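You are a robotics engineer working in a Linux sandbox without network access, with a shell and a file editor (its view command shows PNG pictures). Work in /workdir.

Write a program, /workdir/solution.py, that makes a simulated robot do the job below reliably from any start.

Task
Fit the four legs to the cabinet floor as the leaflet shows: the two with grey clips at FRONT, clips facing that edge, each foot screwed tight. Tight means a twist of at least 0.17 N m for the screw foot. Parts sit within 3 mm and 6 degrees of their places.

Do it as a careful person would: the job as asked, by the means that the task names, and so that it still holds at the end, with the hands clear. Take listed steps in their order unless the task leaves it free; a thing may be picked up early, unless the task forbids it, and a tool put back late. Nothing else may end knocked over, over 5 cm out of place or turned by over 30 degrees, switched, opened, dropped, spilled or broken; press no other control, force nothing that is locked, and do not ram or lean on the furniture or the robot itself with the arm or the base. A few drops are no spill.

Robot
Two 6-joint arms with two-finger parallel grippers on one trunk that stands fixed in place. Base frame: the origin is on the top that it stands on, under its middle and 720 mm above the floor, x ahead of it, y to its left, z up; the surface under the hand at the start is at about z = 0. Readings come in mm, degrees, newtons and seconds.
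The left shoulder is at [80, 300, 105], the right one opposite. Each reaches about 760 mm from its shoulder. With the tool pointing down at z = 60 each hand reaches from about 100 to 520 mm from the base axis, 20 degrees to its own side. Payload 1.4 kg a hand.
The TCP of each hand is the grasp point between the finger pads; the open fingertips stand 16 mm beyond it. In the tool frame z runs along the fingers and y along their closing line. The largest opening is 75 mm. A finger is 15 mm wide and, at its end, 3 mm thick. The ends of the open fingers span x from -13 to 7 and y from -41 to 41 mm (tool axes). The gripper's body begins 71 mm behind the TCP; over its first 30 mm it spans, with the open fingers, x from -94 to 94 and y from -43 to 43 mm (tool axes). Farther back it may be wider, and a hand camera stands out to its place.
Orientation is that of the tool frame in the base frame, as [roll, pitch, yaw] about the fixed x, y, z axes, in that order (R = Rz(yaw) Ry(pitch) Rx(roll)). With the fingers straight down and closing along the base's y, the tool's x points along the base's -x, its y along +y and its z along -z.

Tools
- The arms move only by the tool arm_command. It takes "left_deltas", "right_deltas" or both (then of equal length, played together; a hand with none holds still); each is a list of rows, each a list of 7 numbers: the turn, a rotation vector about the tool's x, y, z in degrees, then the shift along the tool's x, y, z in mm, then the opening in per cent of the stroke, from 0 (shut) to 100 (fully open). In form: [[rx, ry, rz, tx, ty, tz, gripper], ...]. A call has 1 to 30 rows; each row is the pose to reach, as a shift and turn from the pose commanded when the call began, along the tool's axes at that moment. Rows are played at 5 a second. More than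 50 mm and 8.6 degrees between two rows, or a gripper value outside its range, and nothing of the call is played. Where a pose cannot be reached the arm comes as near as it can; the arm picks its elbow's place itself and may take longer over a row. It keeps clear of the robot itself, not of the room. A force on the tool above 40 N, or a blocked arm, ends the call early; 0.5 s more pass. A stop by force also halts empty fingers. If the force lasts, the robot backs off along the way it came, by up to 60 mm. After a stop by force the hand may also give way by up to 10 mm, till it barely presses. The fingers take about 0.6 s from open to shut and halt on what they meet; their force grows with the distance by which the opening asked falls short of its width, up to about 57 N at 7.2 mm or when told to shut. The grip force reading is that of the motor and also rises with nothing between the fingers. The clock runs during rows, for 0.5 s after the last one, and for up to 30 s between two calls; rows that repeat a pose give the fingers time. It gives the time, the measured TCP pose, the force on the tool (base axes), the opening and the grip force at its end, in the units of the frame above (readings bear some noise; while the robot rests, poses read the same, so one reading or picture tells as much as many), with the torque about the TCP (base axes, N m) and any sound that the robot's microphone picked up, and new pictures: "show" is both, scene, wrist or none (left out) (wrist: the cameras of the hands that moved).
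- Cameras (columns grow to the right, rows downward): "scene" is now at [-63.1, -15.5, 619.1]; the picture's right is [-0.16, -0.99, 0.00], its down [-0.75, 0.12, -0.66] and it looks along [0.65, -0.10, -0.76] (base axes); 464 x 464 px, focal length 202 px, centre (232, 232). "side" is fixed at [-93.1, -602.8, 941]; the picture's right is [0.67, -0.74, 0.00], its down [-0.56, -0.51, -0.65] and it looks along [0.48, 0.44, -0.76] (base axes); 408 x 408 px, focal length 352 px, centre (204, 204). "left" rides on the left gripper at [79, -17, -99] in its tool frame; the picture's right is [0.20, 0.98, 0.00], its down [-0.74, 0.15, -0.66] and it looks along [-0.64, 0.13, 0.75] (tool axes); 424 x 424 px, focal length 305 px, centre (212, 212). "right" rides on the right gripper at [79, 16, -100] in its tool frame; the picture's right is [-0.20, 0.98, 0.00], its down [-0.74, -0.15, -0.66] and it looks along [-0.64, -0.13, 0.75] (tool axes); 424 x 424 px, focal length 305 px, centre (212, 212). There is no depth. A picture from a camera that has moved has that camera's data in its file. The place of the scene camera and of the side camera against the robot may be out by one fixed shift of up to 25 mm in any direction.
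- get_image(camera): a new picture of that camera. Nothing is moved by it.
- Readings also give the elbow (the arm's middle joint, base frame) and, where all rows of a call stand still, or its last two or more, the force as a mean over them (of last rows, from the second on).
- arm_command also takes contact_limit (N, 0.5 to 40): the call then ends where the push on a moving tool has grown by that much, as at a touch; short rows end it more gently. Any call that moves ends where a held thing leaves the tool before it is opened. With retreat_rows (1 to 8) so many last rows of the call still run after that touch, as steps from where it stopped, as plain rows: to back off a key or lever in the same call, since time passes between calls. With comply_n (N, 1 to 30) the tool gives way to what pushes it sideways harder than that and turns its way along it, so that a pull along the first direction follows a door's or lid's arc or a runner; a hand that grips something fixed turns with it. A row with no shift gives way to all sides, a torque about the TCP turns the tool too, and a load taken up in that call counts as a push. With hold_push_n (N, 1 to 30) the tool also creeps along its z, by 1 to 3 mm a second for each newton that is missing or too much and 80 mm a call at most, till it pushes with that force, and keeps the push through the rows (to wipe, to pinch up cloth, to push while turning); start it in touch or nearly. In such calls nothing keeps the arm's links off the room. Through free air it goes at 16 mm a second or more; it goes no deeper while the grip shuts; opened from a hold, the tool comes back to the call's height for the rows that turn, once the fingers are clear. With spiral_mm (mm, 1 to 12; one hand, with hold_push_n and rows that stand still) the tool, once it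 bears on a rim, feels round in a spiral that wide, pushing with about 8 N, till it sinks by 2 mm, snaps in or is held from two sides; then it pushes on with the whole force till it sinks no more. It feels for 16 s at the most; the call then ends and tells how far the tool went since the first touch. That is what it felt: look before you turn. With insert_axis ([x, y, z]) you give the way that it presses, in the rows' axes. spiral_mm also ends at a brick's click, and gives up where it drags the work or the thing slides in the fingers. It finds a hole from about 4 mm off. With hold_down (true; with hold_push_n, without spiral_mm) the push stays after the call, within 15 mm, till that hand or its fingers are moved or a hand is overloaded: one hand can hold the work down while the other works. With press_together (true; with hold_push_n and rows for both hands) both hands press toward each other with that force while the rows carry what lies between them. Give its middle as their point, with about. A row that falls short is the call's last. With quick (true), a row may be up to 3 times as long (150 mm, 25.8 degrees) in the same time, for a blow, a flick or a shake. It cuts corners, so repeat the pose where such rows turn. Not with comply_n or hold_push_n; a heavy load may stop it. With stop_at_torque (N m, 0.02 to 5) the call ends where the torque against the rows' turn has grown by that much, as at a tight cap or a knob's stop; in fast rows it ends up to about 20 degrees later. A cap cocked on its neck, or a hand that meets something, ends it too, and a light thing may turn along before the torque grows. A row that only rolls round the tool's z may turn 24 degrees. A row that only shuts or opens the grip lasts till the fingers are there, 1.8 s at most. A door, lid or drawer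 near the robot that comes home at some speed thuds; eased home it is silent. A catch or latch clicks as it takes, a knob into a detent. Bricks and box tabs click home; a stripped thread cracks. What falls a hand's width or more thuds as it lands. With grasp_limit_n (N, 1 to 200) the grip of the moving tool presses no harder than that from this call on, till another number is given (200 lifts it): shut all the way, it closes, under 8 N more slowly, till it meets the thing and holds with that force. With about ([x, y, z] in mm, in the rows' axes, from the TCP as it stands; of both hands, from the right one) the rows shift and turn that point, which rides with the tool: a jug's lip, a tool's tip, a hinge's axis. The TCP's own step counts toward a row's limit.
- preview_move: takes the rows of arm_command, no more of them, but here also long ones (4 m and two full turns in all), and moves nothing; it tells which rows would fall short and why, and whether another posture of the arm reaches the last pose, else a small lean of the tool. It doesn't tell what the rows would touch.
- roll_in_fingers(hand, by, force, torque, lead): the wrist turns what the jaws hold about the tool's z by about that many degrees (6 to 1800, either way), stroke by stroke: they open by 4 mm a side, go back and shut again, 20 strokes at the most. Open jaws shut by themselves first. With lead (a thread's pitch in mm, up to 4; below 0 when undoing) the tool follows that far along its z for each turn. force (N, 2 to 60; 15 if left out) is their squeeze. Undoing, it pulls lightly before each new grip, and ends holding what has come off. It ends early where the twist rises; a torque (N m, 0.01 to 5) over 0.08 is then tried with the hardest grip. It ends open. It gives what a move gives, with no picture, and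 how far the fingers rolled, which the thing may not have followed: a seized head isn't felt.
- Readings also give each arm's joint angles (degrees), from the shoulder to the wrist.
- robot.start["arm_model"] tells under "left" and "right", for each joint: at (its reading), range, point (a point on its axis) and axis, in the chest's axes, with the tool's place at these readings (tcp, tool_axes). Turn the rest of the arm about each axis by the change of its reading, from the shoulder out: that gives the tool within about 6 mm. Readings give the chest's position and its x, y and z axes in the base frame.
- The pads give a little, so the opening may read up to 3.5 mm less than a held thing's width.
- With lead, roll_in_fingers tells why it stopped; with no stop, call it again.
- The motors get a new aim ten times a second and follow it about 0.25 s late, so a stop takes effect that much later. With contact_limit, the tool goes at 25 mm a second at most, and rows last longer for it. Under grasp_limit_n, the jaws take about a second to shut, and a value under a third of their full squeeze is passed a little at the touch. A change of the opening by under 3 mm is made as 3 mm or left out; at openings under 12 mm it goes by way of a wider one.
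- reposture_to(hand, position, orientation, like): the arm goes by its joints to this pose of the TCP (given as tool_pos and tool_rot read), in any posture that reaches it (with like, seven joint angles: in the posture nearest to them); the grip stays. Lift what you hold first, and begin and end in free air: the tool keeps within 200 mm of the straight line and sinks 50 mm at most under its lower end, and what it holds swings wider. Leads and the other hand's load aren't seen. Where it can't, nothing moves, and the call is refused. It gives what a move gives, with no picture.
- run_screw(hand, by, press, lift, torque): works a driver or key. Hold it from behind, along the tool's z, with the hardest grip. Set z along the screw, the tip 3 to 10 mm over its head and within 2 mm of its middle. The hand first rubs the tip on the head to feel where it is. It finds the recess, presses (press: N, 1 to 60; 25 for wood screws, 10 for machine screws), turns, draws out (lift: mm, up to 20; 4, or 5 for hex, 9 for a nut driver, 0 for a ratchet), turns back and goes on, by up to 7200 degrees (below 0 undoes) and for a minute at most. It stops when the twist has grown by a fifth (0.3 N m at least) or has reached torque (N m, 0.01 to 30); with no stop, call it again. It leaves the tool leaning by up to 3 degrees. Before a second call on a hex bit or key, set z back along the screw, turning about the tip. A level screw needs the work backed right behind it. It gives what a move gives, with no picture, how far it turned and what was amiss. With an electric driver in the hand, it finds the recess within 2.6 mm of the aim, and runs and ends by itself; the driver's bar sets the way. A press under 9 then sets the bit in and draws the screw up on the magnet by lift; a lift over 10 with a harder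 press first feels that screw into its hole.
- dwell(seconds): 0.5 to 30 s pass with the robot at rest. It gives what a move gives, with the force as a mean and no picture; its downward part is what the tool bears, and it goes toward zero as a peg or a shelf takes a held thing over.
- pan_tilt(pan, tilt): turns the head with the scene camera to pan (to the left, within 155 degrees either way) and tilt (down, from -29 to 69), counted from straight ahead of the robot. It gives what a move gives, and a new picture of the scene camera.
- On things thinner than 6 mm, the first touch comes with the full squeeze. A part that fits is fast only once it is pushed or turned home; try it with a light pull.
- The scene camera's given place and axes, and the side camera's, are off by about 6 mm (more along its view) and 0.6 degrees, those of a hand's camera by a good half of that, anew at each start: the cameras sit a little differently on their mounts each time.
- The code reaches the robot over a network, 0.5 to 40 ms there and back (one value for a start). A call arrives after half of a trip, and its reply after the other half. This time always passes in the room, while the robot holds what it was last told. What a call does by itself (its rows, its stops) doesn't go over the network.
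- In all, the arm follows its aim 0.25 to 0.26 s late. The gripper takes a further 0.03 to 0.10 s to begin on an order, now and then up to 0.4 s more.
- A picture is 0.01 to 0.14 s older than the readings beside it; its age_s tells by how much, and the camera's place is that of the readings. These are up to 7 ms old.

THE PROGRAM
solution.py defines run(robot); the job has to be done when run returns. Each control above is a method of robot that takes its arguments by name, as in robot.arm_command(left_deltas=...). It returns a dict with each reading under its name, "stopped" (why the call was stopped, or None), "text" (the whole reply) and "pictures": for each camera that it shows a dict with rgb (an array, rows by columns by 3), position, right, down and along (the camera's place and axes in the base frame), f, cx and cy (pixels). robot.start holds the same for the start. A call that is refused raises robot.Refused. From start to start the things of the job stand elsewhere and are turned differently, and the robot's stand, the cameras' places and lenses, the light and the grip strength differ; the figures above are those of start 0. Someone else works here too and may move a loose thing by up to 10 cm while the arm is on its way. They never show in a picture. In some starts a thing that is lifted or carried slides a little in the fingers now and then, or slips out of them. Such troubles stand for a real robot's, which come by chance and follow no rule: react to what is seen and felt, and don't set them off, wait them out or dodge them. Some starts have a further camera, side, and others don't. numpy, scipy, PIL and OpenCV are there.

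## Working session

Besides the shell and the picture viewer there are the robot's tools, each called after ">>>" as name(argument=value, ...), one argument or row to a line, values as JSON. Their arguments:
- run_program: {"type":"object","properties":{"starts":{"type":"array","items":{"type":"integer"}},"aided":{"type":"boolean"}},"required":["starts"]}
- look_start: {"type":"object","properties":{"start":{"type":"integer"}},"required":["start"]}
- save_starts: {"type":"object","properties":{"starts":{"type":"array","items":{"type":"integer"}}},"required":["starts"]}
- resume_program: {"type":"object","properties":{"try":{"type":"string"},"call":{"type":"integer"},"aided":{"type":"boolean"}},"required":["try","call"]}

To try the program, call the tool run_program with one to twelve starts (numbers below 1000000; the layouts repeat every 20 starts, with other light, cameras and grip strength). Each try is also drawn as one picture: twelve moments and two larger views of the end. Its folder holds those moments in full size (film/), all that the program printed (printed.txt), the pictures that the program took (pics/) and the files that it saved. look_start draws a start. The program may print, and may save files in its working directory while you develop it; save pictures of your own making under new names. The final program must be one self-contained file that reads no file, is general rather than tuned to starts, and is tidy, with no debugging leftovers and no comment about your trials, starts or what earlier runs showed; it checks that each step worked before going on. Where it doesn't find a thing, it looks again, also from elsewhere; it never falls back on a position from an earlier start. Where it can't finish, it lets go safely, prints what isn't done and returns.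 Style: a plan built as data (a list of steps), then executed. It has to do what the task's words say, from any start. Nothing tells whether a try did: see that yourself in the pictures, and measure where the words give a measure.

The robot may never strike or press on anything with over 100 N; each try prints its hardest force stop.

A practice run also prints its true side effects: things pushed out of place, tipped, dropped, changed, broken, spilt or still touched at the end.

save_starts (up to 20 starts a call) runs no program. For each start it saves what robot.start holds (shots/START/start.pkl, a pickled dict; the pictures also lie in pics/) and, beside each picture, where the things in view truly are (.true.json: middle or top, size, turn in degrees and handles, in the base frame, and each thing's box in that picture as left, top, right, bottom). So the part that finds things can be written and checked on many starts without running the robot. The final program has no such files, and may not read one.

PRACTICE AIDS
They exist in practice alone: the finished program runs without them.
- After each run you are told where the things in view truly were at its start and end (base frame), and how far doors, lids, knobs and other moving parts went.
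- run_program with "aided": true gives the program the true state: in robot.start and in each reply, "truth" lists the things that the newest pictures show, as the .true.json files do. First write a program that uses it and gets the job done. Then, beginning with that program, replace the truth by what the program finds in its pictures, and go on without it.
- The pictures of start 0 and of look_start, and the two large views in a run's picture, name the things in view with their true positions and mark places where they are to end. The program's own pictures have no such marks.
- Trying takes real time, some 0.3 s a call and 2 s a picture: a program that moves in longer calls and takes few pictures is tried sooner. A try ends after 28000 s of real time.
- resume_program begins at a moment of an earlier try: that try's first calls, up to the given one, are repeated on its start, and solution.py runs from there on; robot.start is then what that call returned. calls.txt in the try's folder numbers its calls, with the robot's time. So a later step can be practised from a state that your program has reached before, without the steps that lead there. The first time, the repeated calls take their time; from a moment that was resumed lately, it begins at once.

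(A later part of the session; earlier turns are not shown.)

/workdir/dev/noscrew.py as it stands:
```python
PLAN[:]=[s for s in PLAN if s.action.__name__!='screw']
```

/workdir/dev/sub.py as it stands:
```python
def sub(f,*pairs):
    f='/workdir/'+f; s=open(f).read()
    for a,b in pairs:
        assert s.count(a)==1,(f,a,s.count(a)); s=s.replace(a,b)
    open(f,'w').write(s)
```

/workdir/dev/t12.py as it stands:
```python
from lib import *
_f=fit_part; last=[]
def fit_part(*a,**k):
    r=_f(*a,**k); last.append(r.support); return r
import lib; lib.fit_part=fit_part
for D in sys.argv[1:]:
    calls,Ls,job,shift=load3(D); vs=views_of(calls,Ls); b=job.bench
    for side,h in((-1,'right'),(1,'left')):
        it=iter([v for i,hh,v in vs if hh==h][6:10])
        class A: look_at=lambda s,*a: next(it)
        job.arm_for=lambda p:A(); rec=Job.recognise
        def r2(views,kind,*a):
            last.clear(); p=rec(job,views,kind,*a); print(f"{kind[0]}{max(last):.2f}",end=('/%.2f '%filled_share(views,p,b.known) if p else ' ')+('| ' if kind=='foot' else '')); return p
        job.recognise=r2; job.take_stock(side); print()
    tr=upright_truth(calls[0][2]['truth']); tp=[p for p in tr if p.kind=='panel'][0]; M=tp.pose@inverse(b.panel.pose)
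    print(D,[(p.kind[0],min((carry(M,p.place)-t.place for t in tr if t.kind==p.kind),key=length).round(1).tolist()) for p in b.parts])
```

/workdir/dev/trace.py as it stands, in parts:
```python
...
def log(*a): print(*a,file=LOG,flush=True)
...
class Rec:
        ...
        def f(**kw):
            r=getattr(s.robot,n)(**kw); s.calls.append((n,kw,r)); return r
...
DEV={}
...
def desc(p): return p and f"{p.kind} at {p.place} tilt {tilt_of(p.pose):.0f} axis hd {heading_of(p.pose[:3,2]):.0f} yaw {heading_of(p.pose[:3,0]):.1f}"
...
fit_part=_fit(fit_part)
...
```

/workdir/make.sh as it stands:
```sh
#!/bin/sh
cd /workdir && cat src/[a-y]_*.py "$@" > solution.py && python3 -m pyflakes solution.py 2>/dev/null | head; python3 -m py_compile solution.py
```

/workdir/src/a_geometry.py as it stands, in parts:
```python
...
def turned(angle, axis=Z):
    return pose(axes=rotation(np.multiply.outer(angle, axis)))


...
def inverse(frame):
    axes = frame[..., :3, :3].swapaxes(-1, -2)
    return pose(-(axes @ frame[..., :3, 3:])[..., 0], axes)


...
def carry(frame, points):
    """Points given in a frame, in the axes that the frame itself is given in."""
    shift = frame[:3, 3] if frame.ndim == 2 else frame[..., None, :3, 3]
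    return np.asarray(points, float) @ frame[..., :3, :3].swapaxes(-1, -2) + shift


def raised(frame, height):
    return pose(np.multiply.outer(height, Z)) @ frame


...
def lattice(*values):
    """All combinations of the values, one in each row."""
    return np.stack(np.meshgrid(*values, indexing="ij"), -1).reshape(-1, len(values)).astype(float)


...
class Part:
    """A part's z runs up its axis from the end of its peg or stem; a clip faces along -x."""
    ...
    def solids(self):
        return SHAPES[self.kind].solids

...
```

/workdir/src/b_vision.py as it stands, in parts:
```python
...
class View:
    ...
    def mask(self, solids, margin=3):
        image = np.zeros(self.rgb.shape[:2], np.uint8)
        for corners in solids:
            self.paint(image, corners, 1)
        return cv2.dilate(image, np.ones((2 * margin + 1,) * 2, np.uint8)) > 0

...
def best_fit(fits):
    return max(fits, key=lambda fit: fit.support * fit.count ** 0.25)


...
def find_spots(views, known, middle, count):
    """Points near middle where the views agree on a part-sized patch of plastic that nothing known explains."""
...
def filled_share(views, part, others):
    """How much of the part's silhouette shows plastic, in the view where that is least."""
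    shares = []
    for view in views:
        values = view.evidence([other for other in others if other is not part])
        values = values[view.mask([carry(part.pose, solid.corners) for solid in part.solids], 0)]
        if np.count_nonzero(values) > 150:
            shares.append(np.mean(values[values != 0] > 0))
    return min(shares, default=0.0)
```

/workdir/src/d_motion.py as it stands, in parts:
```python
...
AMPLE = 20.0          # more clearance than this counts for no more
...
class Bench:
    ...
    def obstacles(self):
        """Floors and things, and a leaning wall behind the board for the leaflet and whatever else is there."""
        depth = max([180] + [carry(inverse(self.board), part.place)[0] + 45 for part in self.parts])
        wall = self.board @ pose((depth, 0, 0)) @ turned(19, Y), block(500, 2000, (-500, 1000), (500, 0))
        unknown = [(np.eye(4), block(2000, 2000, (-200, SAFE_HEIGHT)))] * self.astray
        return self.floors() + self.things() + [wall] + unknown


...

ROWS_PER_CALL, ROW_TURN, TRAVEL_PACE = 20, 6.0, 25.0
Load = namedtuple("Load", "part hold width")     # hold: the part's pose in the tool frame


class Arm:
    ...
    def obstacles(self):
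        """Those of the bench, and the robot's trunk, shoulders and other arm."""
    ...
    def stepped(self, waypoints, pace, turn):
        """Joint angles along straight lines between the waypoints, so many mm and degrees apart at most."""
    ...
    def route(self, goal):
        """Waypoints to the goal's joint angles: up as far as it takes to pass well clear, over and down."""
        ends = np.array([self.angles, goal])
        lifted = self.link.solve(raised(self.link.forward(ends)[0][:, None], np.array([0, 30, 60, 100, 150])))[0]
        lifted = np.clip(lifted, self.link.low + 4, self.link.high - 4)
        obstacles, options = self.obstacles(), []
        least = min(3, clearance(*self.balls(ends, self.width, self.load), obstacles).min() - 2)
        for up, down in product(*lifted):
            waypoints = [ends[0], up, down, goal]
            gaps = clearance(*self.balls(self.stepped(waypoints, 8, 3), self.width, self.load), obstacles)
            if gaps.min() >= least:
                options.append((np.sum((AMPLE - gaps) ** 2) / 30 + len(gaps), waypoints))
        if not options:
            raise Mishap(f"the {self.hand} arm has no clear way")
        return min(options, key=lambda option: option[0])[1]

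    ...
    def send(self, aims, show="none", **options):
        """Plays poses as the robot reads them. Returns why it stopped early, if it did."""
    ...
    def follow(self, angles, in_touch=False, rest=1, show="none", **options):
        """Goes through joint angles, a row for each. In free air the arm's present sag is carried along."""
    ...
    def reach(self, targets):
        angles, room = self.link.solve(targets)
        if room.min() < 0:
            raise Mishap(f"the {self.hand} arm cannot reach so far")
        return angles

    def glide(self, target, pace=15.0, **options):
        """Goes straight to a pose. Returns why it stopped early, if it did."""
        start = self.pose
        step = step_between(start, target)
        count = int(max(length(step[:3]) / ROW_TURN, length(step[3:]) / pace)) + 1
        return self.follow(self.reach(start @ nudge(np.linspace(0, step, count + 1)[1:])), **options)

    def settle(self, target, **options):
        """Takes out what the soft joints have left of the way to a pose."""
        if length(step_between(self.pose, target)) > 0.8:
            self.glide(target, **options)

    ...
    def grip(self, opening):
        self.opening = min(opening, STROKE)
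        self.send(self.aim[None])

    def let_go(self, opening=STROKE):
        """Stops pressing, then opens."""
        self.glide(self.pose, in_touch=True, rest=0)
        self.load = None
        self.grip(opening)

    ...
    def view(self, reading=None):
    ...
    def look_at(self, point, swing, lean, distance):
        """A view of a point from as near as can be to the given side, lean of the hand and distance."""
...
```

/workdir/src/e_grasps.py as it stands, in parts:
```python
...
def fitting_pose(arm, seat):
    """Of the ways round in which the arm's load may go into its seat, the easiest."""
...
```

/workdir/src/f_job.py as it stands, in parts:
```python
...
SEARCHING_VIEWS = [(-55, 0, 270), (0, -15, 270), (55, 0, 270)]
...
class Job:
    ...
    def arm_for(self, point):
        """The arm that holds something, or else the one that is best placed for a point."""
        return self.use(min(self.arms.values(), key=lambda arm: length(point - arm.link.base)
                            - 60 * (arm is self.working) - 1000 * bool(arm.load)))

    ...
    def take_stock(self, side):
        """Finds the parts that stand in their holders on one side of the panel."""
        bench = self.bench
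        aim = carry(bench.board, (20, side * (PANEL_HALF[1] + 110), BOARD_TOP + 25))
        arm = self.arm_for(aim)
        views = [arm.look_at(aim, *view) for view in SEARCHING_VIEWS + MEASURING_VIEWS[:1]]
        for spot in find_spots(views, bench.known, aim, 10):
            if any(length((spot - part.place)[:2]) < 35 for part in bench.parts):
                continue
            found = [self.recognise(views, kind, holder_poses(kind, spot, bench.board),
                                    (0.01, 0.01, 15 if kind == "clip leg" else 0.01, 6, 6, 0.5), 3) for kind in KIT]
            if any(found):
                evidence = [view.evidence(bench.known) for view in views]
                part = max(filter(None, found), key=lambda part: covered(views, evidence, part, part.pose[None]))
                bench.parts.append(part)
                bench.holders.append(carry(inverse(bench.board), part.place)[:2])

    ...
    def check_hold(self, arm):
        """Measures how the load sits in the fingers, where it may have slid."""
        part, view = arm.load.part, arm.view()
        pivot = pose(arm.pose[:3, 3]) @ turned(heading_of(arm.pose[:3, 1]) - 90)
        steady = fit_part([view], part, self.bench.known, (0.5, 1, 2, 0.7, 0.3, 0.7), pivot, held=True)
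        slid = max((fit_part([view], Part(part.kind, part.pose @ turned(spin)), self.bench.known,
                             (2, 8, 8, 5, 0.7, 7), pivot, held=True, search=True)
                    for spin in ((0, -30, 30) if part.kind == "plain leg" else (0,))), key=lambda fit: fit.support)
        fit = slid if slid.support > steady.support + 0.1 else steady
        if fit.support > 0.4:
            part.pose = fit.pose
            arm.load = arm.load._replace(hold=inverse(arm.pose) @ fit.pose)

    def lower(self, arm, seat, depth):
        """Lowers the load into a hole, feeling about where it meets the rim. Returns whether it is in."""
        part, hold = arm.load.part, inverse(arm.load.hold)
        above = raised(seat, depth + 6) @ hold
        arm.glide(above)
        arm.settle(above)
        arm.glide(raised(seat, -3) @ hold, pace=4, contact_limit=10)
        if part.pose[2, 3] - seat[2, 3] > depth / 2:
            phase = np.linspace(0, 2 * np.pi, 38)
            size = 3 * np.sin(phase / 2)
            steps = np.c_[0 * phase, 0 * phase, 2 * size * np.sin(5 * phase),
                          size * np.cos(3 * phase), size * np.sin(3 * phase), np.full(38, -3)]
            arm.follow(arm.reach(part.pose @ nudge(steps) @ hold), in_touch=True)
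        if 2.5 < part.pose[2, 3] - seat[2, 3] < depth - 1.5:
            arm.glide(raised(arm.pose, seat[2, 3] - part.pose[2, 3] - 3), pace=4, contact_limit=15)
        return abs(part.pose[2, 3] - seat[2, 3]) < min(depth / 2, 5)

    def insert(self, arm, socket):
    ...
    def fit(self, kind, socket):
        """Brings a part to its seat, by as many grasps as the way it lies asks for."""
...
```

View /workdir/pics/m.png

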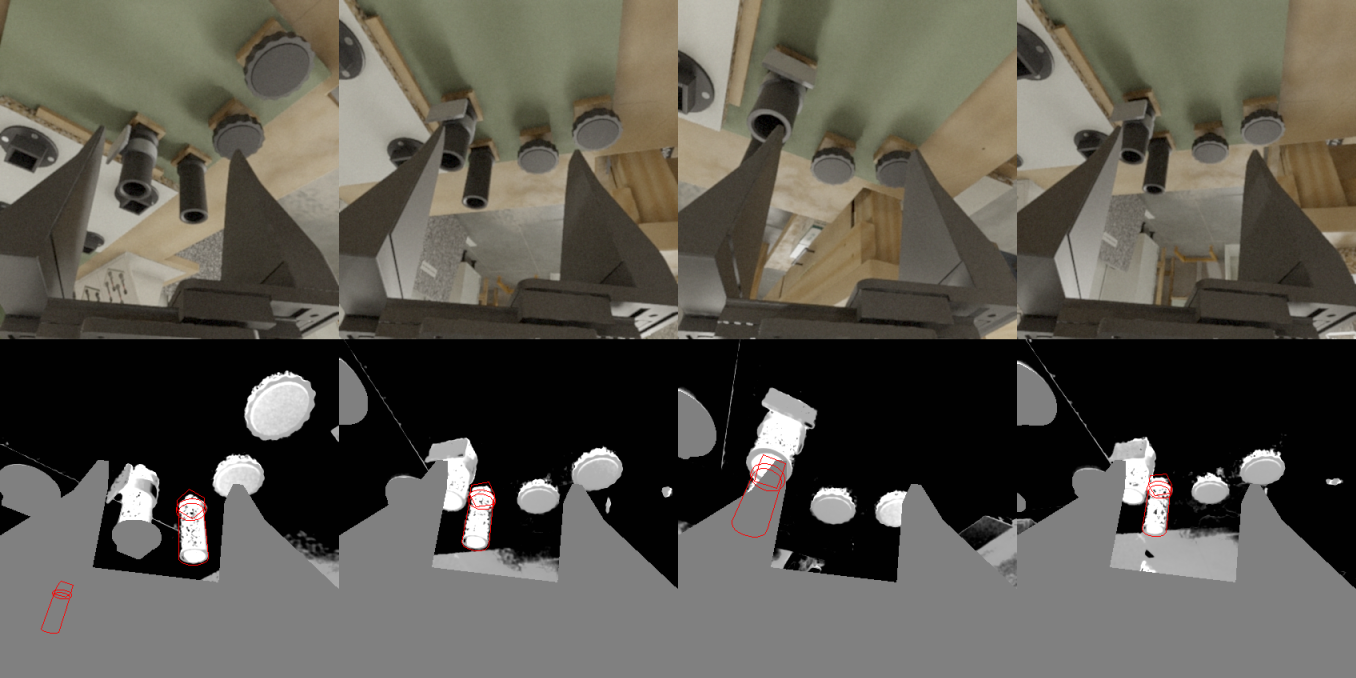

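```bash
cd /workdir && python3 - <<'E'
import sys; sys.path.insert(0,'dev')
from sub import sub
sub('src/b_vision.py',('''    """How much of the part's silhouette shows plastic, in the view where that is least."""''','''    """How much of the part's tube or head shows plastic, in the view where that is least."""'''),
('''        values = values[view.mask([carry(part.pose, solid.corners) for solid in part.solids], 0)]
        if np.count_nonzero(values) > 150:''','''        values = values[view.mask([carry(part.pose, part.solids[0].corners)], 0)]
        if np.count_nonzero(values) > max(150, 0.3 * len(values)):'''))
E
cd dev && time python3 t12.py 014_start5 014_start1 014_start9 013_start0
```

```text
c0.12 p0.11 f0.98/0.94 | c0.77/0.97 p0.74/0.96 f0.37 | c0.22 p0.19 f0.91/0.92 | c0.43 p0.67/0.89 f0.29 | c0.21 p0.21 f0.00 | c0.26 p0.69 f0.21 | c0.26 p0.67 f0.23 | 
c0.69/0.96 p0.51/0.95 f0.28 | c0.41 p0.72/0.85 f0.24 | c0.14 p0.10 f0.15 | c0.16 p0.14 f0.82/0.93 | c0.19 p0.14 f0.93/0.88 | c0.11 p0.15 f0.12 | 
014_start5 [('f', [0.7, 0.1, 1.2]), ('c', [0.6, 1.0, 0.8]), ('f', [2.1, -0.2, 1.8]), ('p', [1.0, 0.8, 1.7]), ('c', [-1.3, -0.3, -1.8]), ('p', [-0.2, -0.8, -2.2]), ('f', [-1.6, 0.6, -1.2]), ('f', [-1.7, 0.3, -1.6])]
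c0.16 p0.13 f0.92/0.94 | c0.74/0.97 p0.67/0.90 f0.31 | c0.20 p0.18 f0.88/0.91 | c0.42 p0.65/0.90 f0.26 | c0.25 p0.23 f0.90 | c0.19 p0.24 f0.75 | 
c0.74/0.93 p0.56/0.90 f0.28 | c0.43 p0.70/0.88 f0.33 | c0.28 p0.29 f0.17 | c0.17 p0.10 f0.84/0.92 | c0.16 p0.15 f0.88/0.80 | c0.32 p0.29 f0.27 | 
014_start1 [('f', [0.9, -0.1, 1.4]), ('c', [1.0, 0.7, 0.3]), ('f', [1.8, -0.2, 1.3]), ('p', [1.2, 0.6, 0.9]), ('c', [0.2, -0.6, -0.4]), ('p', [0.1, -0.8, 0.2]), ('f', [-0.1, -0.3, -0.1]), ('f', [-0.6, -0.0, 0.7])]
c0.80/0.99 p0.75/0.96 f0.37 | c0.54/0.95 p0.78/0.92 f0.20 | c0.13 p0.11 f0.96/0.98 | c0.24 p0.25 f0.93/0.95 | c0.31 p0.23 f0.00 | c0.81 p0.76 f1.00 | c0.00 p0.00 f0.67 | c0.21 p0.25 f0.90 | 
c0.82/0.92 p0.66/0.94 f0.28 | c0.56/0.93 p0.84/0.95 f0.25 | c0.25 p0.18 f0.17 | c0.26 p0.19 f0.22 | c0.72 p0.84 f0.36 | c0.21 p0.17 f0.90/0.93 | c0.15 p0.21 f0.85/0.97 | 
014_start9 [('c', [0.3, 1.6, 0.5]), ('p', [0.6, 1.4, 1.0]), ('f', [0.1, 1.1, 0.5]), ('f', [0.5, 1.1, 1.2]), ('c', [0.6, -1.1, -0.5]), ('p', [1.2, -1.5, -0.6]), ('f', [0.6, -0.8, 0.0]), ('f', [0.3, -0.6, 0.5])]
c0.85/0.98 p0.78/0.93 f0.39 | c0.14 p0.10 f0.94/0.94 | c0.24 p0.21 f0.90/0.93 | c0.23 p0.23 f0.90 | c0.45 p0.70/0.87 f0.29 | c0.22 p0.26 f0.91 | 
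c0.75/0.95 p0.57/0.95 f0.24 | c0.14 p0.14 f0.80/0.95 | c0.50/0.89 p0.74/0.91 f0.27 | c0.21 p0.18 f0.91/0.95 | c0.12 p0.15 f0.17 | c0.61 p0.72 f0.33 | c0.19 p0.15 f0.16 | 
013_start0 [('c', [1.8, 0.2, 0.1]), ('f', [1.5, -0.2, 1.1]), ('f', [3.8, -0.4, -0.1]), ('p', [2.7, 0.5, 0.4]), ('c', [0.6, -2.0, -0.7]), ('f', [0.2, -0.5, -0.9]), ('p', [2.8, -2.7, -1.2]), ('f', [-0.2, -1.0, -0.0])]
real	3m1.418s
user	2m59.509s
sys	0m0.935s
```

```bash
cd /workdir/runs && for r in 013_start0 014_start1 014_start9; do echo $r; grep held $r/log.txt | awk '{printf "%s ", $0; if (0) print ""}' | sed 's/   fit /\n/g' | sed -E 's/ 1 held support//; s/moved//' | awk '{print $1,$2,$3,$4}' | tr '\n' ';' ; echo; done; grep -B3 -A4 "HOLD clip leg blind" 014_start1/log.txt | cut -c1-220 | head -30
```

```text
013_start0
   ;clip leg 0.60 207;clip leg 0.72 207;clip leg 0.83 186;clip leg 0.84 185;plain leg 0.73 149;plain leg 0.85 151;plain leg 0.58 83;plain leg 0.63 83;plain leg 0.60 81;plain leg 0.62 83;plain leg 0.60 83;plain leg 0.63 83;plain leg 0.70 143;plain leg 0.85 85;foot 0.89 74 [-0.2;foot 0.89 76 [-0.3;foot 0.87 103 [-0.2;foot 0.90 103 [-0.3;foot 0.69 108 [-0.2;foot 0.70 107 [-0.4;foot 0.85 48 [-0.;foot 0.96 52 [-0.9;
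014_start1
   ;clip leg 0.74 222;clip leg 0.74 220;clip leg 0.17 215;clip leg 0.84 194;plain leg 0.83 142;plain leg 0.86 143;plain leg 0.78 138;plain leg 0.85 141;plain leg 0.77 135;plain leg 0.83 132;plain leg 0.77 135;plain leg 0.82 133;foot 0.77 71 [;foot 0.75 113 [;foot 0.82 110 [;foot 0.80 111 [;foot 0.74 103 [-0.4;foot 0.79 103 [-1.6;foot 0.89 72 [-0.1;foot 0.89 76 [-0.1;
014_start9
   ;clip leg 0.84 196;clip leg 0.86 195;clip leg 0.82 181;clip leg 0.81 182;plain leg 0.86 146;plain leg 0.86 147;plain leg 0.80 140;plain leg 0.83 146;plain leg 0.87 142;plain leg 0.87 142;plain leg 0.87 142;plain leg 0.85 143;foot 0.88 69 [-0.2;foot 0.90 107 [-0.3;foot 0.88 92 [;foot 0.88 93 [;foot 0.91 106 [-0.1;foot 0.92 107 [-0.4;foot 0.87 99 [;foot 0.91 97 [;
  28 l t118 rows 7 at [242.1 -15.7 167.6] hd -20 err 0.3 1.5 F [0.4, 0.4, -0.6] Mz 0.0 w 30.7   
   fit clip leg 1 held support 0.74 222 moved [0.4 0.8 0.  1.3 0.  0.1]
   fit clip leg 1 held support 0.74 220 moved [0.5 1.  0.1 1.5 0.  0. ]
HOLD clip leg blind est-true [-0.7 -0.1 -0.3] tilt 0.2 true tilt 1 yaw -90.0 true at [247.0, -34.0, 141.0]
HOLD clip leg seen  est-true [ 0.3 -0.2 -0.1] tilt 0.8 true tilt 1 yaw -90.0 true at [247.0, -34.0, 141.0] tip moved [0.4 0.4 0.1]
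> lower
  29 l t120 rows 4 at [239.4 -16.4 128.5] hd -20 err 0.6 0.5 F [0.6, -0.7, -0.2] Mz -0.01 w 30.7   
  30 l t121 rows 2 at [239.5 -16.4 128.4] hd -20 err 0.2 0.5 F [1.1, -1.6, 0.0] Mz -0.03 w 30.7   
--
  42 r t142 rows 6 at [ 240.8 -195.7  167.2] hd -10 err 0.4 1.3 F [0.4, -1.5, -1.2] Mz 0.03 w 29.9   
   fit clip leg 1 held support 0.17 215 moved [-0.7 -0.1  6.2  0.2 -0.  -0.4]
   fit clip leg 1 held support 0.84 194 moved [ -1.2  -7.7   4.6  -2.7  -0.3 -25.4]
HOLD clip leg blind est-true [-0.4  2.1 25.5] tilt 0.0 true tilt 7 yaw -85.0 true at [246.0, -216.0, 115.0]
HOLD clip leg seen  est-true [0.4 0.9 0. ] tilt 7.8 true tilt 7 yaw -85.0 true at [246.0, -216.0, 115.0] tip moved [  6.7  -2.5 -24.5]
> lower
  43 r t144 rows 3 at [ 246.7 -199.5  152.7] hd -15 err 0.3 1.4 F [0.8, 0.6, 0.0] Mz 0.03 w 29.9   
  44 r t145 rows 2 at [ 246.8 -198.1  154.1] hd -15 err 0.3 0.9 F [-1.4, 0.5, -1.0] Mz -0.01 w 29.9   
```

```bash
cd /workdir && python3 - <<'E'
import sys; sys.path.insert(0,'dev')
from sub import sub
sub('src/f_job.py',
('''            arm = self.arm_for(aim)
            views = [arm.look_at(aim, *view) for view in SEARCHING_VIEWS]
            spots = find_spots(views, bench.known, aim, 3)
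''','''            try:
                views = [self.arm_for(aim).look_at(aim, *view) for view in SEARCHING_VIEWS]
            except Mishap:
                continue
            spots = find_spots(views, bench.known, aim, 3)
'''),
('''        slid = max((fit_part([view], Part(part.kind, part.pose @ turned(spin)), self.bench.known,
                             (2, 8, 8, 5, 0.7, 7), pivot, held=True, search=True)
                    for spin in ((0, -30, 30) if part.kind == "plain leg" else (0,))), key=lambda fit: fit.support)
''','''        drops, spins = lattice((0, SLIDE / 2, SLIDE), (0, -30, 30) if part.kind == "plain leg" else [0]).T
        slid = best_fit([fit_part([view], Part(part.kind, frame), self.bench.known, (2, 8, 8, 5, 0.7, 7),
                                  pivot, held=True, search=True)
                         for frame in raised(part.pose @ turned(spins), -drops)])
'''),
('''        arm.glide(above)
        arm.settle(above)
''','''        arm.glide(above, contact_limit=12)
        arm.settle(above, contact_limit=12)
'''))
sub('src/d_motion.py',
('''ROWS_PER_CALL, ROW_TURN, TRAVEL_PACE = 20, 6.0, 25.0
''','''ROWS_PER_CALL, ROW_TURN, TRAVEL_PACE = 20, 6.0, 25.0
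SLIDE = 24.0          # so far a load may slide in the fingers and yet be held
'''),
('''        obstacles, options = self.obstacles(), []
''','''        obstacles, options, ample = self.obstacles(), [], AMPLE + SLIDE / 2 * bool(self.load)
'''),
('''self.width, self.load), obstacles)
            if gaps.min() >= least:
                options.append((np.sum((AMPLE - gaps) ** 2) / 30''','''self.width, self.load), obstacles, ample)
            if gaps.min() >= least:
                options.append((np.sum((ample - gaps) ** 2) / 30'''))
E
cat > dev/drop.py <<'E'


# ======================= development: forced drops
RNG=np.random.default_rng(int(abs(np.random.default_rng().normal())*1e9)); DEV['dropped']=set(); DEV['cases']=[]
def _insert(f):
    def g(s,arm,socket):
        part=arm.load.part
        if id(part) not in DEV['dropped'] and RNG.random()<DROP_SHARE.get(part.kind,1):
            DEV['dropped'].add(id(part))
            seat=s.bench.seat(part.kind,socket); viewing=36 if part.kind=='foot' else 62
            goal=raised(fitting_pose(arm,seat),viewing)@inverse(arm.load.hold)
            way=arm.stepped(arm.route(arm.reach(goal)),TRAVEL_PACE,ROW_TURN); k=RNG.integers(1,len(way)+1)
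            arm.follow(way[:k],rest=0); log('DROP',desc(part),'row',k,'of',len(way))
            load=arm.load; arm.load=None; arm.grip(load.width+6); arm.send(np.array([arm.aim]*2)); arm.load=load; arm.grip(0)
        DEV['dropped'].add(id(part))
        return f(s,arm,socket)
    return g
DROP_SHARE={}
Job.insert=_insert(Job.insert)
def _go_on(f):
    def g(s,step):
        if step.action.__name__=='fit' and step.arguments[0]=='foot' and not any(k[1]==step.arguments[1] for k in s.bench.seated): return True
        t=s.robot.calls[-1][2].get('clock',0); n=len(s.robot.calls)
        ok=f(s,step._replace(attempts=min(step.attempts,5)))
        if step.action.__name__=='fit':
            log('CASE',step.name,'OK' if ok else 'FAILED','calls',n,len(s.robot.calls))
            if not ok:
                part=s.allotted[step.arguments]
                for arm in s.arms.values():
                    if arm.load: arm.let_go()
                if part not in s.bench.parts: s.bench.parts.append(part)
                s.bench.astray=False
            return True
        return ok
    return g
Job.attempt=_go_on(Job.attempt)
E
./make.sh dev/trace.py
```

```text
(no output)
```

>>> run_program(
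  starts=[5],
  aided=true,
)

```text
start 5: the program ran to its end; ended at 1082 s after 540 calls; force stops 0; side effects: none; picture: runs/015_start5/film.png
truly, at the start (base frame, mm): plinth clip leg middle [345.0, 108.0, 57.0], turned -90.0 degrees; plinth clip leg middle [265.0, -257.0, 57.0], turned -90.0 degrees; plain leg middle [425.0, 108.0, 57.0], turned -90.0 degrees; plain leg middle [385.0, -257.0, 57.0], turned -90.0 degrees; screw foot middle [420.0, 186.0, 33.0], turned -90.0 degrees; screw foot middle [400.0, -330.0, 33.0], turned -90.0 degrees; screw foot middle [389.0, 255.0, 33.0], turned -90.0 degrees; screw foot middle [260.0, -330.0, 33.0], turned -90.0 degrees; leg leaflet middle [597.0, -438.0, 133.0], turned -93.0 degrees; cabinet floor panel middle [325.0, -75.0, 32.0], turned -90.0 degrees; leg kit board middle [325.0, -40.0, 13.0], turned -90.0 degrees; vice jaw middle [414.0, 640.0, 93.0], slid to -2.0 (shut -2.0, open 55.0); worktop end piece middle [720.0, 450.0, 194.0], turned 0.0 degrees; vice handle middle [293.0, 640.0, 57.0], turned to 0.0 degrees (shut 0.0, open 4900.0); orange t-shirt middle [77.0, -597.0, 44.0], its own corners (two of the hem, then the upper outer ends) [[-17.0, -605.0, 3.0], [87.0, -579.0, 2.0], [-4.0, -726.0, 12.0], [8.0, -538.0, 1.0]], the middle of its top edge [187.0, -629.0, 5.0], 12% lying open
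truly, at the end (base frame, mm): plinth clip leg middle [246.0, 16.0, 78.0], turned -92.0 degrees; plinth clip leg middle [245.0, -164.0, 78.0], turned -92.0 degrees; plain leg middle [401.0, 15.0, 78.0], turned -91.0 degrees; plain leg middle [399.0, -165.0, 78.0], turned -91.0 degrees; screw foot middle [401.0, 15.0, 124.0], turned -100.0 degrees; screw foot middle [399.0, -165.0, 124.0], turned -60.0 degrees; screw foot middle [251.0, 16.0, 124.0], turned -142.0 degrees; screw foot middle [249.0, -164.0, 124.0], turned -22.0 degrees; cabinet floor panel middle [325.0, -75.0, 32.0], turned -90.0 degrees; leg kit board middle [325.0, -40.0, 13.0], turned -90.0 degrees; vice handle middle [293.0, 640.0, 57.0], turned to 0.0 degrees (shut 0.0, open 4900.0); leg leaflet middle [597.0, -438.0, 133.0], turned -93.0 degrees; vice jaw middle [414.0, 640.0, 93.0], slid to -2.0 (shut -2.0, open 55.0); orange t-shirt middle [77.0, -597.0, 44.0], its own corners (two of the hem, then the upper outer ends) [[-17.0, -605.0, 3.0], [87.0, -579.0, 2.0], [-4.0, -726.0, 12.0], [8.0, -538.0, 1.0]], the middle of its top edge [187.0, -629.0, 5.0], 12% lying open
truly, parts that move: vice jaw slides from -2 (shut) to 55 (open) mm: -2 at the start, -2 to -2 on the way, -2 at the end; vice handle turns from 0 (shut) to 4900 (open) degrees: 0 at the start, 0 to 0 on the way, 0 at the end
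All four legs are fitted and their feet are tight.
```

```bash
cd /workdir; grep -E "MISHAP|FOUND|HOLD.*seen" runs/015_start5/log.txt | cut -c1-200; ./make.sh dev/trace.py dev/noscrew.py dev/drop.py
```

```text
HOLD clip leg seen  est-true [ 0.1 -0.4 -1. ] tilt 0.6 true tilt 1 yaw -91.0 true at [245.0, 15.0, 141.0] tip moved [0.3 0.5 0.2]
HOLD clip leg seen  est-true [-0.4  1.2 -0.3] tilt 0.6 true tilt 0 yaw -90.0 true at [247.0, -166.0, 142.0] tip moved [-0.5 -0.2  0.1]
HOLD plain leg seen  est-true [-1.5 -0.2  3.8] tilt 2.9 true tilt 1 yaw -88.0 true at [399.0, -164.0, 140.0] tip moved [-0.4  0.4  3. ]
HOLD plain leg seen  est-true [ 1.8 -0.1 -0.3] tilt 0.4 true tilt 1 yaw -91.0 true at [400.0, 15.0, 143.0] tip moved [ 0.8 -0.6  1.4]
HOLD foot seen  est-true [-0.9  0.8  0.8] tilt 0.8 true tilt 0 yaw -100.0 true at [400.0, 14.0, 172.0] tip moved [ 0.3 -0.5 -0. ]
HOLD foot seen  est-true [-0.6  0.1 -0.1] tilt 0.8 true tilt 1 yaw -139.0 true at [251.0, 15.0, 172.0] tip moved [ 0.6 -0.8  0.3]
HOLD foot seen  est-true [-0.1  1.3  1.8] tilt 0.6 true tilt 1 yaw -60.0 true at [398.0, -167.0, 171.0] tip moved [-0.  -0.2  0.3]
HOLD foot seen  est-true [-1.   0.2  0.7] tilt 0.4 true tilt 1 yaw -21.0 true at [251.0, -165.0, 170.0] tip moved [ 0.1  0.1 -0.7]
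```

>>> run_program(
  starts=[2,3,4,6],
  aided=true,
)

```text
start 2: the program ran to its end; ended at 886 s after 343 calls; force stops 0; side effects: none; picture: runs/016_start2/film.png
truly, at the start (base frame, mm): plinth clip leg middle [345.0, 108.0, 57.0], turned -90.0 degrees; plinth clip leg middle [265.0, -257.0, 57.0], turned -90.0 degrees; plain leg middle [425.0, 108.0, 57.0], turned -90.0 degrees; plain leg middle [385.0, -257.0, 57.0], turned -90.0 degrees; screw foot middle [420.0, 186.0, 33.0], turned -90.0 degrees; screw foot middle [400.0, -330.0, 33.0], turned -90.0 degrees; screw foot middle [389.0, 255.0, 33.0], turned -90.0 degrees; screw foot middle [260.0, -330.0, 33.0], turned -90.0 degrees; leg leaflet middle [586.0, -453.0, 133.0], turned -89.0 degrees; cabinet floor panel middle [325.0, -75.0, 32.0], turned -90.0 degrees; leg kit board middle [325.0, -40.0, 13.0], turned -90.0 degrees; vice jaw middle [414.0, 640.0, 93.0], slid to -2.0 (shut -2.0, open 55.0); worktop end piece middle [720.0, 450.0, 194.0], turned 0.0 degrees; vice handle middle [293.0, 640.0, 57.0], turned to 0.0 degrees (shut 0.0, open 4900.0); orange t-shirt middle [77.0, -597.0, 44.0], its own corners (two of the hem, then the upper outer ends) [[-17.0, -605.0, 3.0], [87.0, -579.0, 2.0], [-4.0, -726.0, 12.0], [8.0, -538.0, 1.0]], the middle of its top edge [187.0, -629.0, 5.0], 12% lying open
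truly, at the end (base frame, mm): plinth clip leg middle [245.0, 15.0, 78.0], turned -90.0 degrees; plinth clip leg middle [245.0, -165.0, 78.0], turned -90.0 degrees; plain leg middle [388.0, 107.0, 31.0], turned 90.0 degrees; plain leg middle [400.0, -165.0, 78.0], turned -90.0 degrees; screw foot middle [249.0, 15.0, 136.0], turned 28.0 degrees; screw foot middle [400.0, -165.0, 136.0], turned -46.0 degrees; screw foot middle [389.0, 255.0, 33.0], turned -90.0 degrees; screw foot middle [249.0, -165.0, 136.0], turned 105.0 degrees; cabinet floor panel middle [325.0, -75.0, 32.0], turned -90.0 degrees; leg kit board middle [325.0, -40.0, 13.0], turned -90.0 degrees; vice handle middle [293.0, 640.0, 57.0], turned to 0.0 degrees (shut 0.0, open 4900.0); leg leaflet middle [587.0, -453.0, 133.0], turned -89.0 degrees; vice jaw middle [414.0, 640.0, 93.0], slid to -2.0 (shut -2.0, open 55.0); orange t-shirt middle [77.0, -597.0, 44.0], its own corners (two of the hem, then the upper outer ends) [[-17.0, -605.0, 3.0], [87.0, -579.0, 2.0], [-4.0, -726.0, 12.0], [8.0, -538.0, 1.0]], the middle of its top edge [187.0, -629.0, 5.0], 12% lying open
truly, parts that move: vice jaw slides from -2 (shut) to 55 (open) mm: -2 at the start, -2 to -2 on the way, -2 at the end; vice handle turns from 0 (shut) to 4900 (open) degrees: 0 at the start, 0 to 0 on the way, 0 at the end
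fit the clip leg at the front left: the clip leg slipped out of the left hand
fit the clip leg at the front left: the clip leg slipped out of the left hand
fit the clip leg at the front right: the clip leg slipped out of the right hand
fit the plain leg at the rear right: the plain leg slipped out of the right hand
fit the plain leg at the rear left: the plain leg slipped out of the left hand
fit the plain leg at the rear left: the plain leg lies where no hand can take it
fit the plain leg at the rear left: the plain leg lies where no hand can take it
fit the plain leg at the rear left: the plain leg lies where no hand can take it
fit the plain leg at the rear left: the plain leg lies where no hand can take it
set the foot on the front left leg: the foot slipped out of the left hand
set the foot on the front left leg: the foot lies where no hand can take it
set the foot on the rear right leg: the foot slipped out of the right hand
set the foot on the front right leg: the foot slipped out of the right hand
All four legs are fitted and their feet are tight.

start 3: the program ran to its end; ended at 2467 s after 754 calls; force stops 0; side effects: none; picture: runs/016_start3/film.png
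truly, at the start (base frame, mm): plinth clip leg middle [345.0, 108.0, 57.0], turned -90.0 degrees; plinth clip leg middle [265.0, -257.0, 57.0], turned -90.0 degrees; plain leg middle [425.0, 108.0, 57.0], turned -90.0 degrees; plain leg middle [385.0, -257.0, 57.0], turned -90.0 degrees; screw foot middle [420.0, 186.0, 33.0], turned -90.0 degrees; screw foot middle [400.0, -330.0, 33.0], turned -90.0 degrees; screw foot middle [389.0, 255.0, 33.0], turned -90.0 degrees; screw foot middle [260.0, -330.0, 33.0], turned -90.0 degrees; leg leaflet middle [599.0, -436.0, 133.0], turned -93.0 degrees; cabinet floor panel middle [325.0, -75.0, 32.0], turned -90.0 degrees; leg kit board middle [325.0, -40.0, 13.0], turned -90.0 degrees; vice jaw middle [414.0, 640.0, 93.0], slid to -2.0 (shut -2.0, open 55.0); worktop end piece middle [720.0, 450.0, 194.0], turned 0.0 degrees; orange t-shirt middle [77.0, -597.0, 44.0], its own corners (two of the hem, then the upper outer ends) [[-17.0, -605.0, 3.0], [87.0, -579.0, 2.0], [-4.0, -726.0, 12.0], [8.0, -538.0, 1.0]], the middle of its top edge [187.0, -629.0, 5.0], 12% lying open
truly, at the end (base frame, mm): plinth clip leg middle [353.0, 139.0, 35.0], turned 37.0 degrees; plinth clip leg middle [270.0, -265.0, 38.0], turned 174.0 degrees; plain leg middle [298.0, 207.0, 30.0], turned -168.0 degrees; plain leg middle [401.0, -165.0, 78.0], turned -180.0 degrees; screw foot middle [420.0, 186.0, 33.0], turned -90.0 degrees; screw foot middle [401.0, -165.0, 136.0], turned 114.0 degrees; screw foot middle [389.0, 255.0, 33.0], turned -90.0 degrees; screw foot middle [259.0, -334.0, 35.0], turned -79.0 degrees; cabinet floor panel middle [325.0, -75.0, 32.0], turned -90.0 degrees; leg kit board middle [325.0, -40.0, 13.0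], turned -90.0 degrees; vice handle middle [293.0, 640.0, 57.0], turned to 0.0 degrees (shut 0.0, open 4900.0); leg leaflet middle [599.0, -436.0, 133.0], turned -93.0 degrees; vice jaw middle [414.0, 640.0, 93.0], slid to -2.0 (shut -2.0, open 55.0); orange t-shirt middle [77.0, -597.0, 44.0], its own corners (two of the hem, then the upper outer ends) [[-17.0, -605.0, 3.0], [87.0, -579.0, 2.0], [-4.0, -726.0, 12.0], [8.0, -538.0, 1.0]], the middle of its top edge [187.0, -629.0, 5.0], 12% lying open
truly, parts that move: vice jaw slides from -2 (shut) to 55 (open) mm: -2 at the start, -2 to -2 on the way, -2 at the end; vice handle turns from 0 (shut) to 4900 (open) degrees: 0 at the start, 0 to 0 on the way, 0 at the end; sealant gun rod slides from -1 (shut) to 70 (open) mm: -0 at the start, -0 to -0 on the way, -0 at the end
fit the clip leg at the front left: the clip leg slipped out of the left hand
fit the clip leg at the front left: the clip leg is not where it was
fit the clip leg at the front left: the clip leg is nowhere to be seen
fit the clip leg at the front left: the clip leg is nowhere to be seen
fit the clip leg at the front left: the clip leg is nowhere to be seen
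fit the clip leg at the front right: the clip leg slipped out of the right hand
fit the clip leg at the front right: the clip leg lies where no hand can take it
fit the clip leg at the front right: the clip leg lies where no hand can take it
fit the clip leg at the front right: the clip leg lies where no hand can take it
fit the clip leg at the front right: the clip leg lies where no hand can take it
fit the plain leg at the rear right: the plain leg slipped out of the right hand
fit the plain leg at the rear left: the plain leg slipped out of the left hand
fit the plain leg at the rear left: the fingers missed the plain leg
fit the plain leg at the rear left: the plain leg is nowhere to be seen
fit the plain leg at the rear left: the plain leg is nowhere to be seen
fit the plain leg at the rear left: the plain leg is nowhere to be seen
set the foot on the rear right leg: the foot slipped out of the right hand
All four legs are fitted and their feet are tight.

start 4: the program ran to its end; ended at 2020 s after 707 calls; force stops 0; side effects: none; picture: runs/016_start4/film.png
truly, at the start (base frame, mm): plinth clip leg middle [345.0, 108.0, 57.0], turned -90.0 degrees; plinth clip leg middle [265.0, -257.0, 57.0], turned -90.0 degrees; plain leg middle [425.0, 108.0, 57.0], turned -90.0 degrees; plain leg middle [385.0, -257.0, 57.0], turned -90.0 degrees; screw foot middle [420.0, 186.0, 33.0], turned -90.0 degrees; screw foot middle [400.0, -330.0, 33.0], turned -90.0 degrees; screw foot middle [389.0, 255.0, 33.0], turned -90.0 degrees; screw foot middle [260.0, -330.0, 33.0], turned -90.0 degrees; leg leaflet middle [587.0, -455.0, 133.0], turned -93.0 degrees; cabinet floor panel middle [325.0, -75.0, 32.0], turned -90.0 degrees; leg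 kit board middle [325.0, -40.0, 13.0], turned -90.0 degrees; vice jaw middle [414.0, 640.0, 93.0], slid to -2.0 (shut -2.0, open 55.0); worktop end piece middle [720.0, 450.0, 194.0], turned 0.0 degrees; vice handle middle [293.0, 640.0, 57.0], turned to 0.0 degrees (shut 0.0, open 4900.0); orange t-shirt middle [77.0, -597.0, 44.0], its own corners (two of the hem, then the upper outer ends) [[-17.0, -605.0, 3.0], [87.0, -579.0, 2.0], [-4.0, -726.0, 12.0], [8.0, -538.0, 1.0]], the middle of its top edge [187.0, -629.0, 5.0], 12% lying open
truly, at the end (base frame, mm): plinth clip leg middle [245.0, 15.0, 78.0], turned -90.0 degrees; plinth clip leg middle [404.0, 15.0, 78.0], turned 90.0 degrees; plain leg middle [249.0, -165.0, 78.0], turned -90.0 degrees; plain leg middle [400.0, -165.0, 78.0], turned 90.0 degrees; screw foot middle [399.0, 15.0, 136.0], turned -28.0 degrees; screw foot middle [400.0, -165.0, 136.0], turned 78.0 degrees; screw foot middle [249.0, 15.0, 136.0], turned -109.0 degrees; screw foot middle [159.0, -243.0, 19.0], turned -80.0 degrees; cabinet floor panel middle [324.0, -75.0, 32.0], turned -90.0 degrees; vice handle middle [293.0, 640.0, 57.0], turned to 0.0 degrees (shut 0.0, open 4900.0); leg kit board middle [325.0, -40.0, 13.0], turned -90.0 degrees; leg leaflet middle [587.0, -455.0, 133.0], turned -93.0 degrees; vice jaw middle [414.0, 640.0, 93.0], slid to -2.0 (shut -2.0, open 55.0); orange t-shirt middle [77.0, -597.0, 43.0], its own corners (two of the hem, then the upper outer ends) [[-17.0, -605.0, 3.0], [87.0, -579.0, 2.0], [-4.0, -726.0, 12.0], [8.0, -538.0, 1.0]], the middle of its top edge [187.0, -629.0, 5.0], 12% lying open
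truly, parts that move: vice jaw slides from -2 (shut) to 55 (open) mm: -2 at the start, -2 to -2 on the way, -2 at the end; vice handle turns from 0 (shut) to 4900 (open) degrees: 0 at the start, 0 to 0 on the way, 0 at the end; sealant gun rod slides from -1 (shut) to 70 (open) mm: -0 at the start, -0 to -0 on the way, -0 at the end
fit the clip leg at the front left: the clip leg slipped out of the left hand
fit the clip leg at the front right: the clip leg slipped out of the left hand
fit the plain leg at the rear right: the plain leg slipped out of the right hand
fit the plain leg at the rear right: the plain leg is not where it was
fit the plain leg at the rear left: the plain leg slipped out of the right hand
set the foot on the rear left leg: the foot slipped out of the left hand
set the foot on the front left leg: the foot slipped out of the left hand
set the foot on the rear right leg: the foot slipped out of the right hand
set the foot on the rear right leg: the fingers missed the foot
set the foot on the rear right leg: the foot lies where no hand can take it
set the foot on the front right leg: the foot slipped out of the right hand
set the foot on the front right leg: the foot is nowhere to be seen
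set the foot on the front right leg: the foot lies where no hand can take it
set the foot on the front right leg: the foot is nowhere to be seen
set the foot on the front right leg: the foot is nowhere to be seen
All four legs are fitted and their feet are tight.

start 6: the program ran to its end; ended at 913 s after 369 calls; force stops 0; side effects: none; picture: runs/016_start6/film.png
truly, at the start (base frame, mm): plinth clip leg middle [345.0, 108.0, 57.0], turned -90.0 degrees; plinth clip leg middle [265.0, -257.0, 57.0], turned -90.0 degrees; plain leg middle [425.0, 108.0, 57.0], turned -90.0 degrees; plain leg middle [385.0, -257.0, 57.0], turned -90.0 degrees; screw foot middle [420.0, 186.0, 33.0], turned -90.0 degrees; screw foot middle [400.0, -330.0, 33.0], turned -90.0 degrees; screw foot middle [389.0, 255.0, 33.0], turned -90.0 degrees; screw foot middle [260.0, -330.0, 33.0], turned -90.0 degrees; leg leaflet middle [594.0, -456.0, 133.0], turned -92.0 degrees; cabinet floor panel middle [325.0, -75.0, 32.0], turned -90.0 degrees; leg kit board middle [325.0, -40.0, 13.0], turned -90.0 degrees; vice jaw middle [414.0, 640.0, 93.0], slid to -2.0 (shut -2.0, open 55.0); worktop end piece middle [720.0, 450.0, 194.0], turned 0.0 degrees; vice handle middle [293.0, 640.0, 57.0], turned to 0.0 degrees (shut 0.0, open 4900.0); orange t-shirt middle [77.0, -597.0, 44.0], its own corners (two of the hem, then the upper outer ends) [[-17.0, -605.0, 3.0], [87.0, -579.0, 2.0], [-4.0, -726.0, 12.0], [8.0, -538.0, 1.0]], the middle of its top edge [187.0, -629.0, 5.0], 12% lying open
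truly, at the end (base frame, mm): plinth clip leg middle [246.0, 15.0, 78.0], turned -90.0 degrees; plinth clip leg middle [246.0, -164.0, 78.0], turned -90.0 degrees; plain leg middle [400.0, 15.0, 78.0], turned 90.0 degrees; plain leg middle [400.0, -165.0, 78.0], turned -90.0 degrees; screw foot middle [400.0, 15.0, 136.0], turned 132.0 degrees; screw foot middle [400.0, -165.0, 136.0], turned -136.0 degrees; screw foot middle [250.0, 15.0, 136.0], turned 142.0 degrees; screw foot middle [250.0, -164.0, 136.0], turned 151.0 degrees; cabinet floor panel middle [325.0, -75.0, 32.0], turned -90.0 degrees; vice handle middle [293.0, 640.0, 57.0], turned to 0.0 degrees (shut 0.0, open 4900.0); leg kit board middle [325.0, -40.0, 13.0], turned -90.0 degrees; vice jaw middle [414.0, 640.0, 93.0], slid to -2.0 (shut -2.0, open 55.0); orange t-shirt middle [77.0, -597.0, 43.0], its own corners (two of the hem, then the upper outer ends) [[-17.0, -605.0, 3.0], [87.0, -579.0, 2.0], [-4.0, -726.0, 12.0], [8.0, -538.0, 1.0]], the middle of its top edge [187.0, -629.0, 5.0], 12% lying open; leg leaflet middle [603.0, -460.0, 133.0], turned -94.0 degrees
truly, parts that move: vice jaw slides from -2 (shut) to 55 (open) mm: -2 at the start, -2 to -2 on the way, -2 at the end; vice handle turns from 0 (shut) to 4900 (open) degrees: 0 at the start, 0 to 0 on the way, 0 at the end
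fit the clip leg at the front left: the clip leg slipped out of the left hand
fit the clip leg at the front right: the clip leg slipped out of the right hand
fit the plain leg at the rear right: the plain leg slipped out of the right hand
fit the plain leg at the rear left: the plain leg slipped out of the left hand
set the foot on the rear left leg: the foot slipped out of the left hand
set the foot on the front left leg: the foot slipped out of the left hand
set the foot on the rear right leg: the foot slipped out of the right hand
set the foot on the front right leg: the foot slipped out of the right hand
All four legs are fitted and their feet are tight.
```

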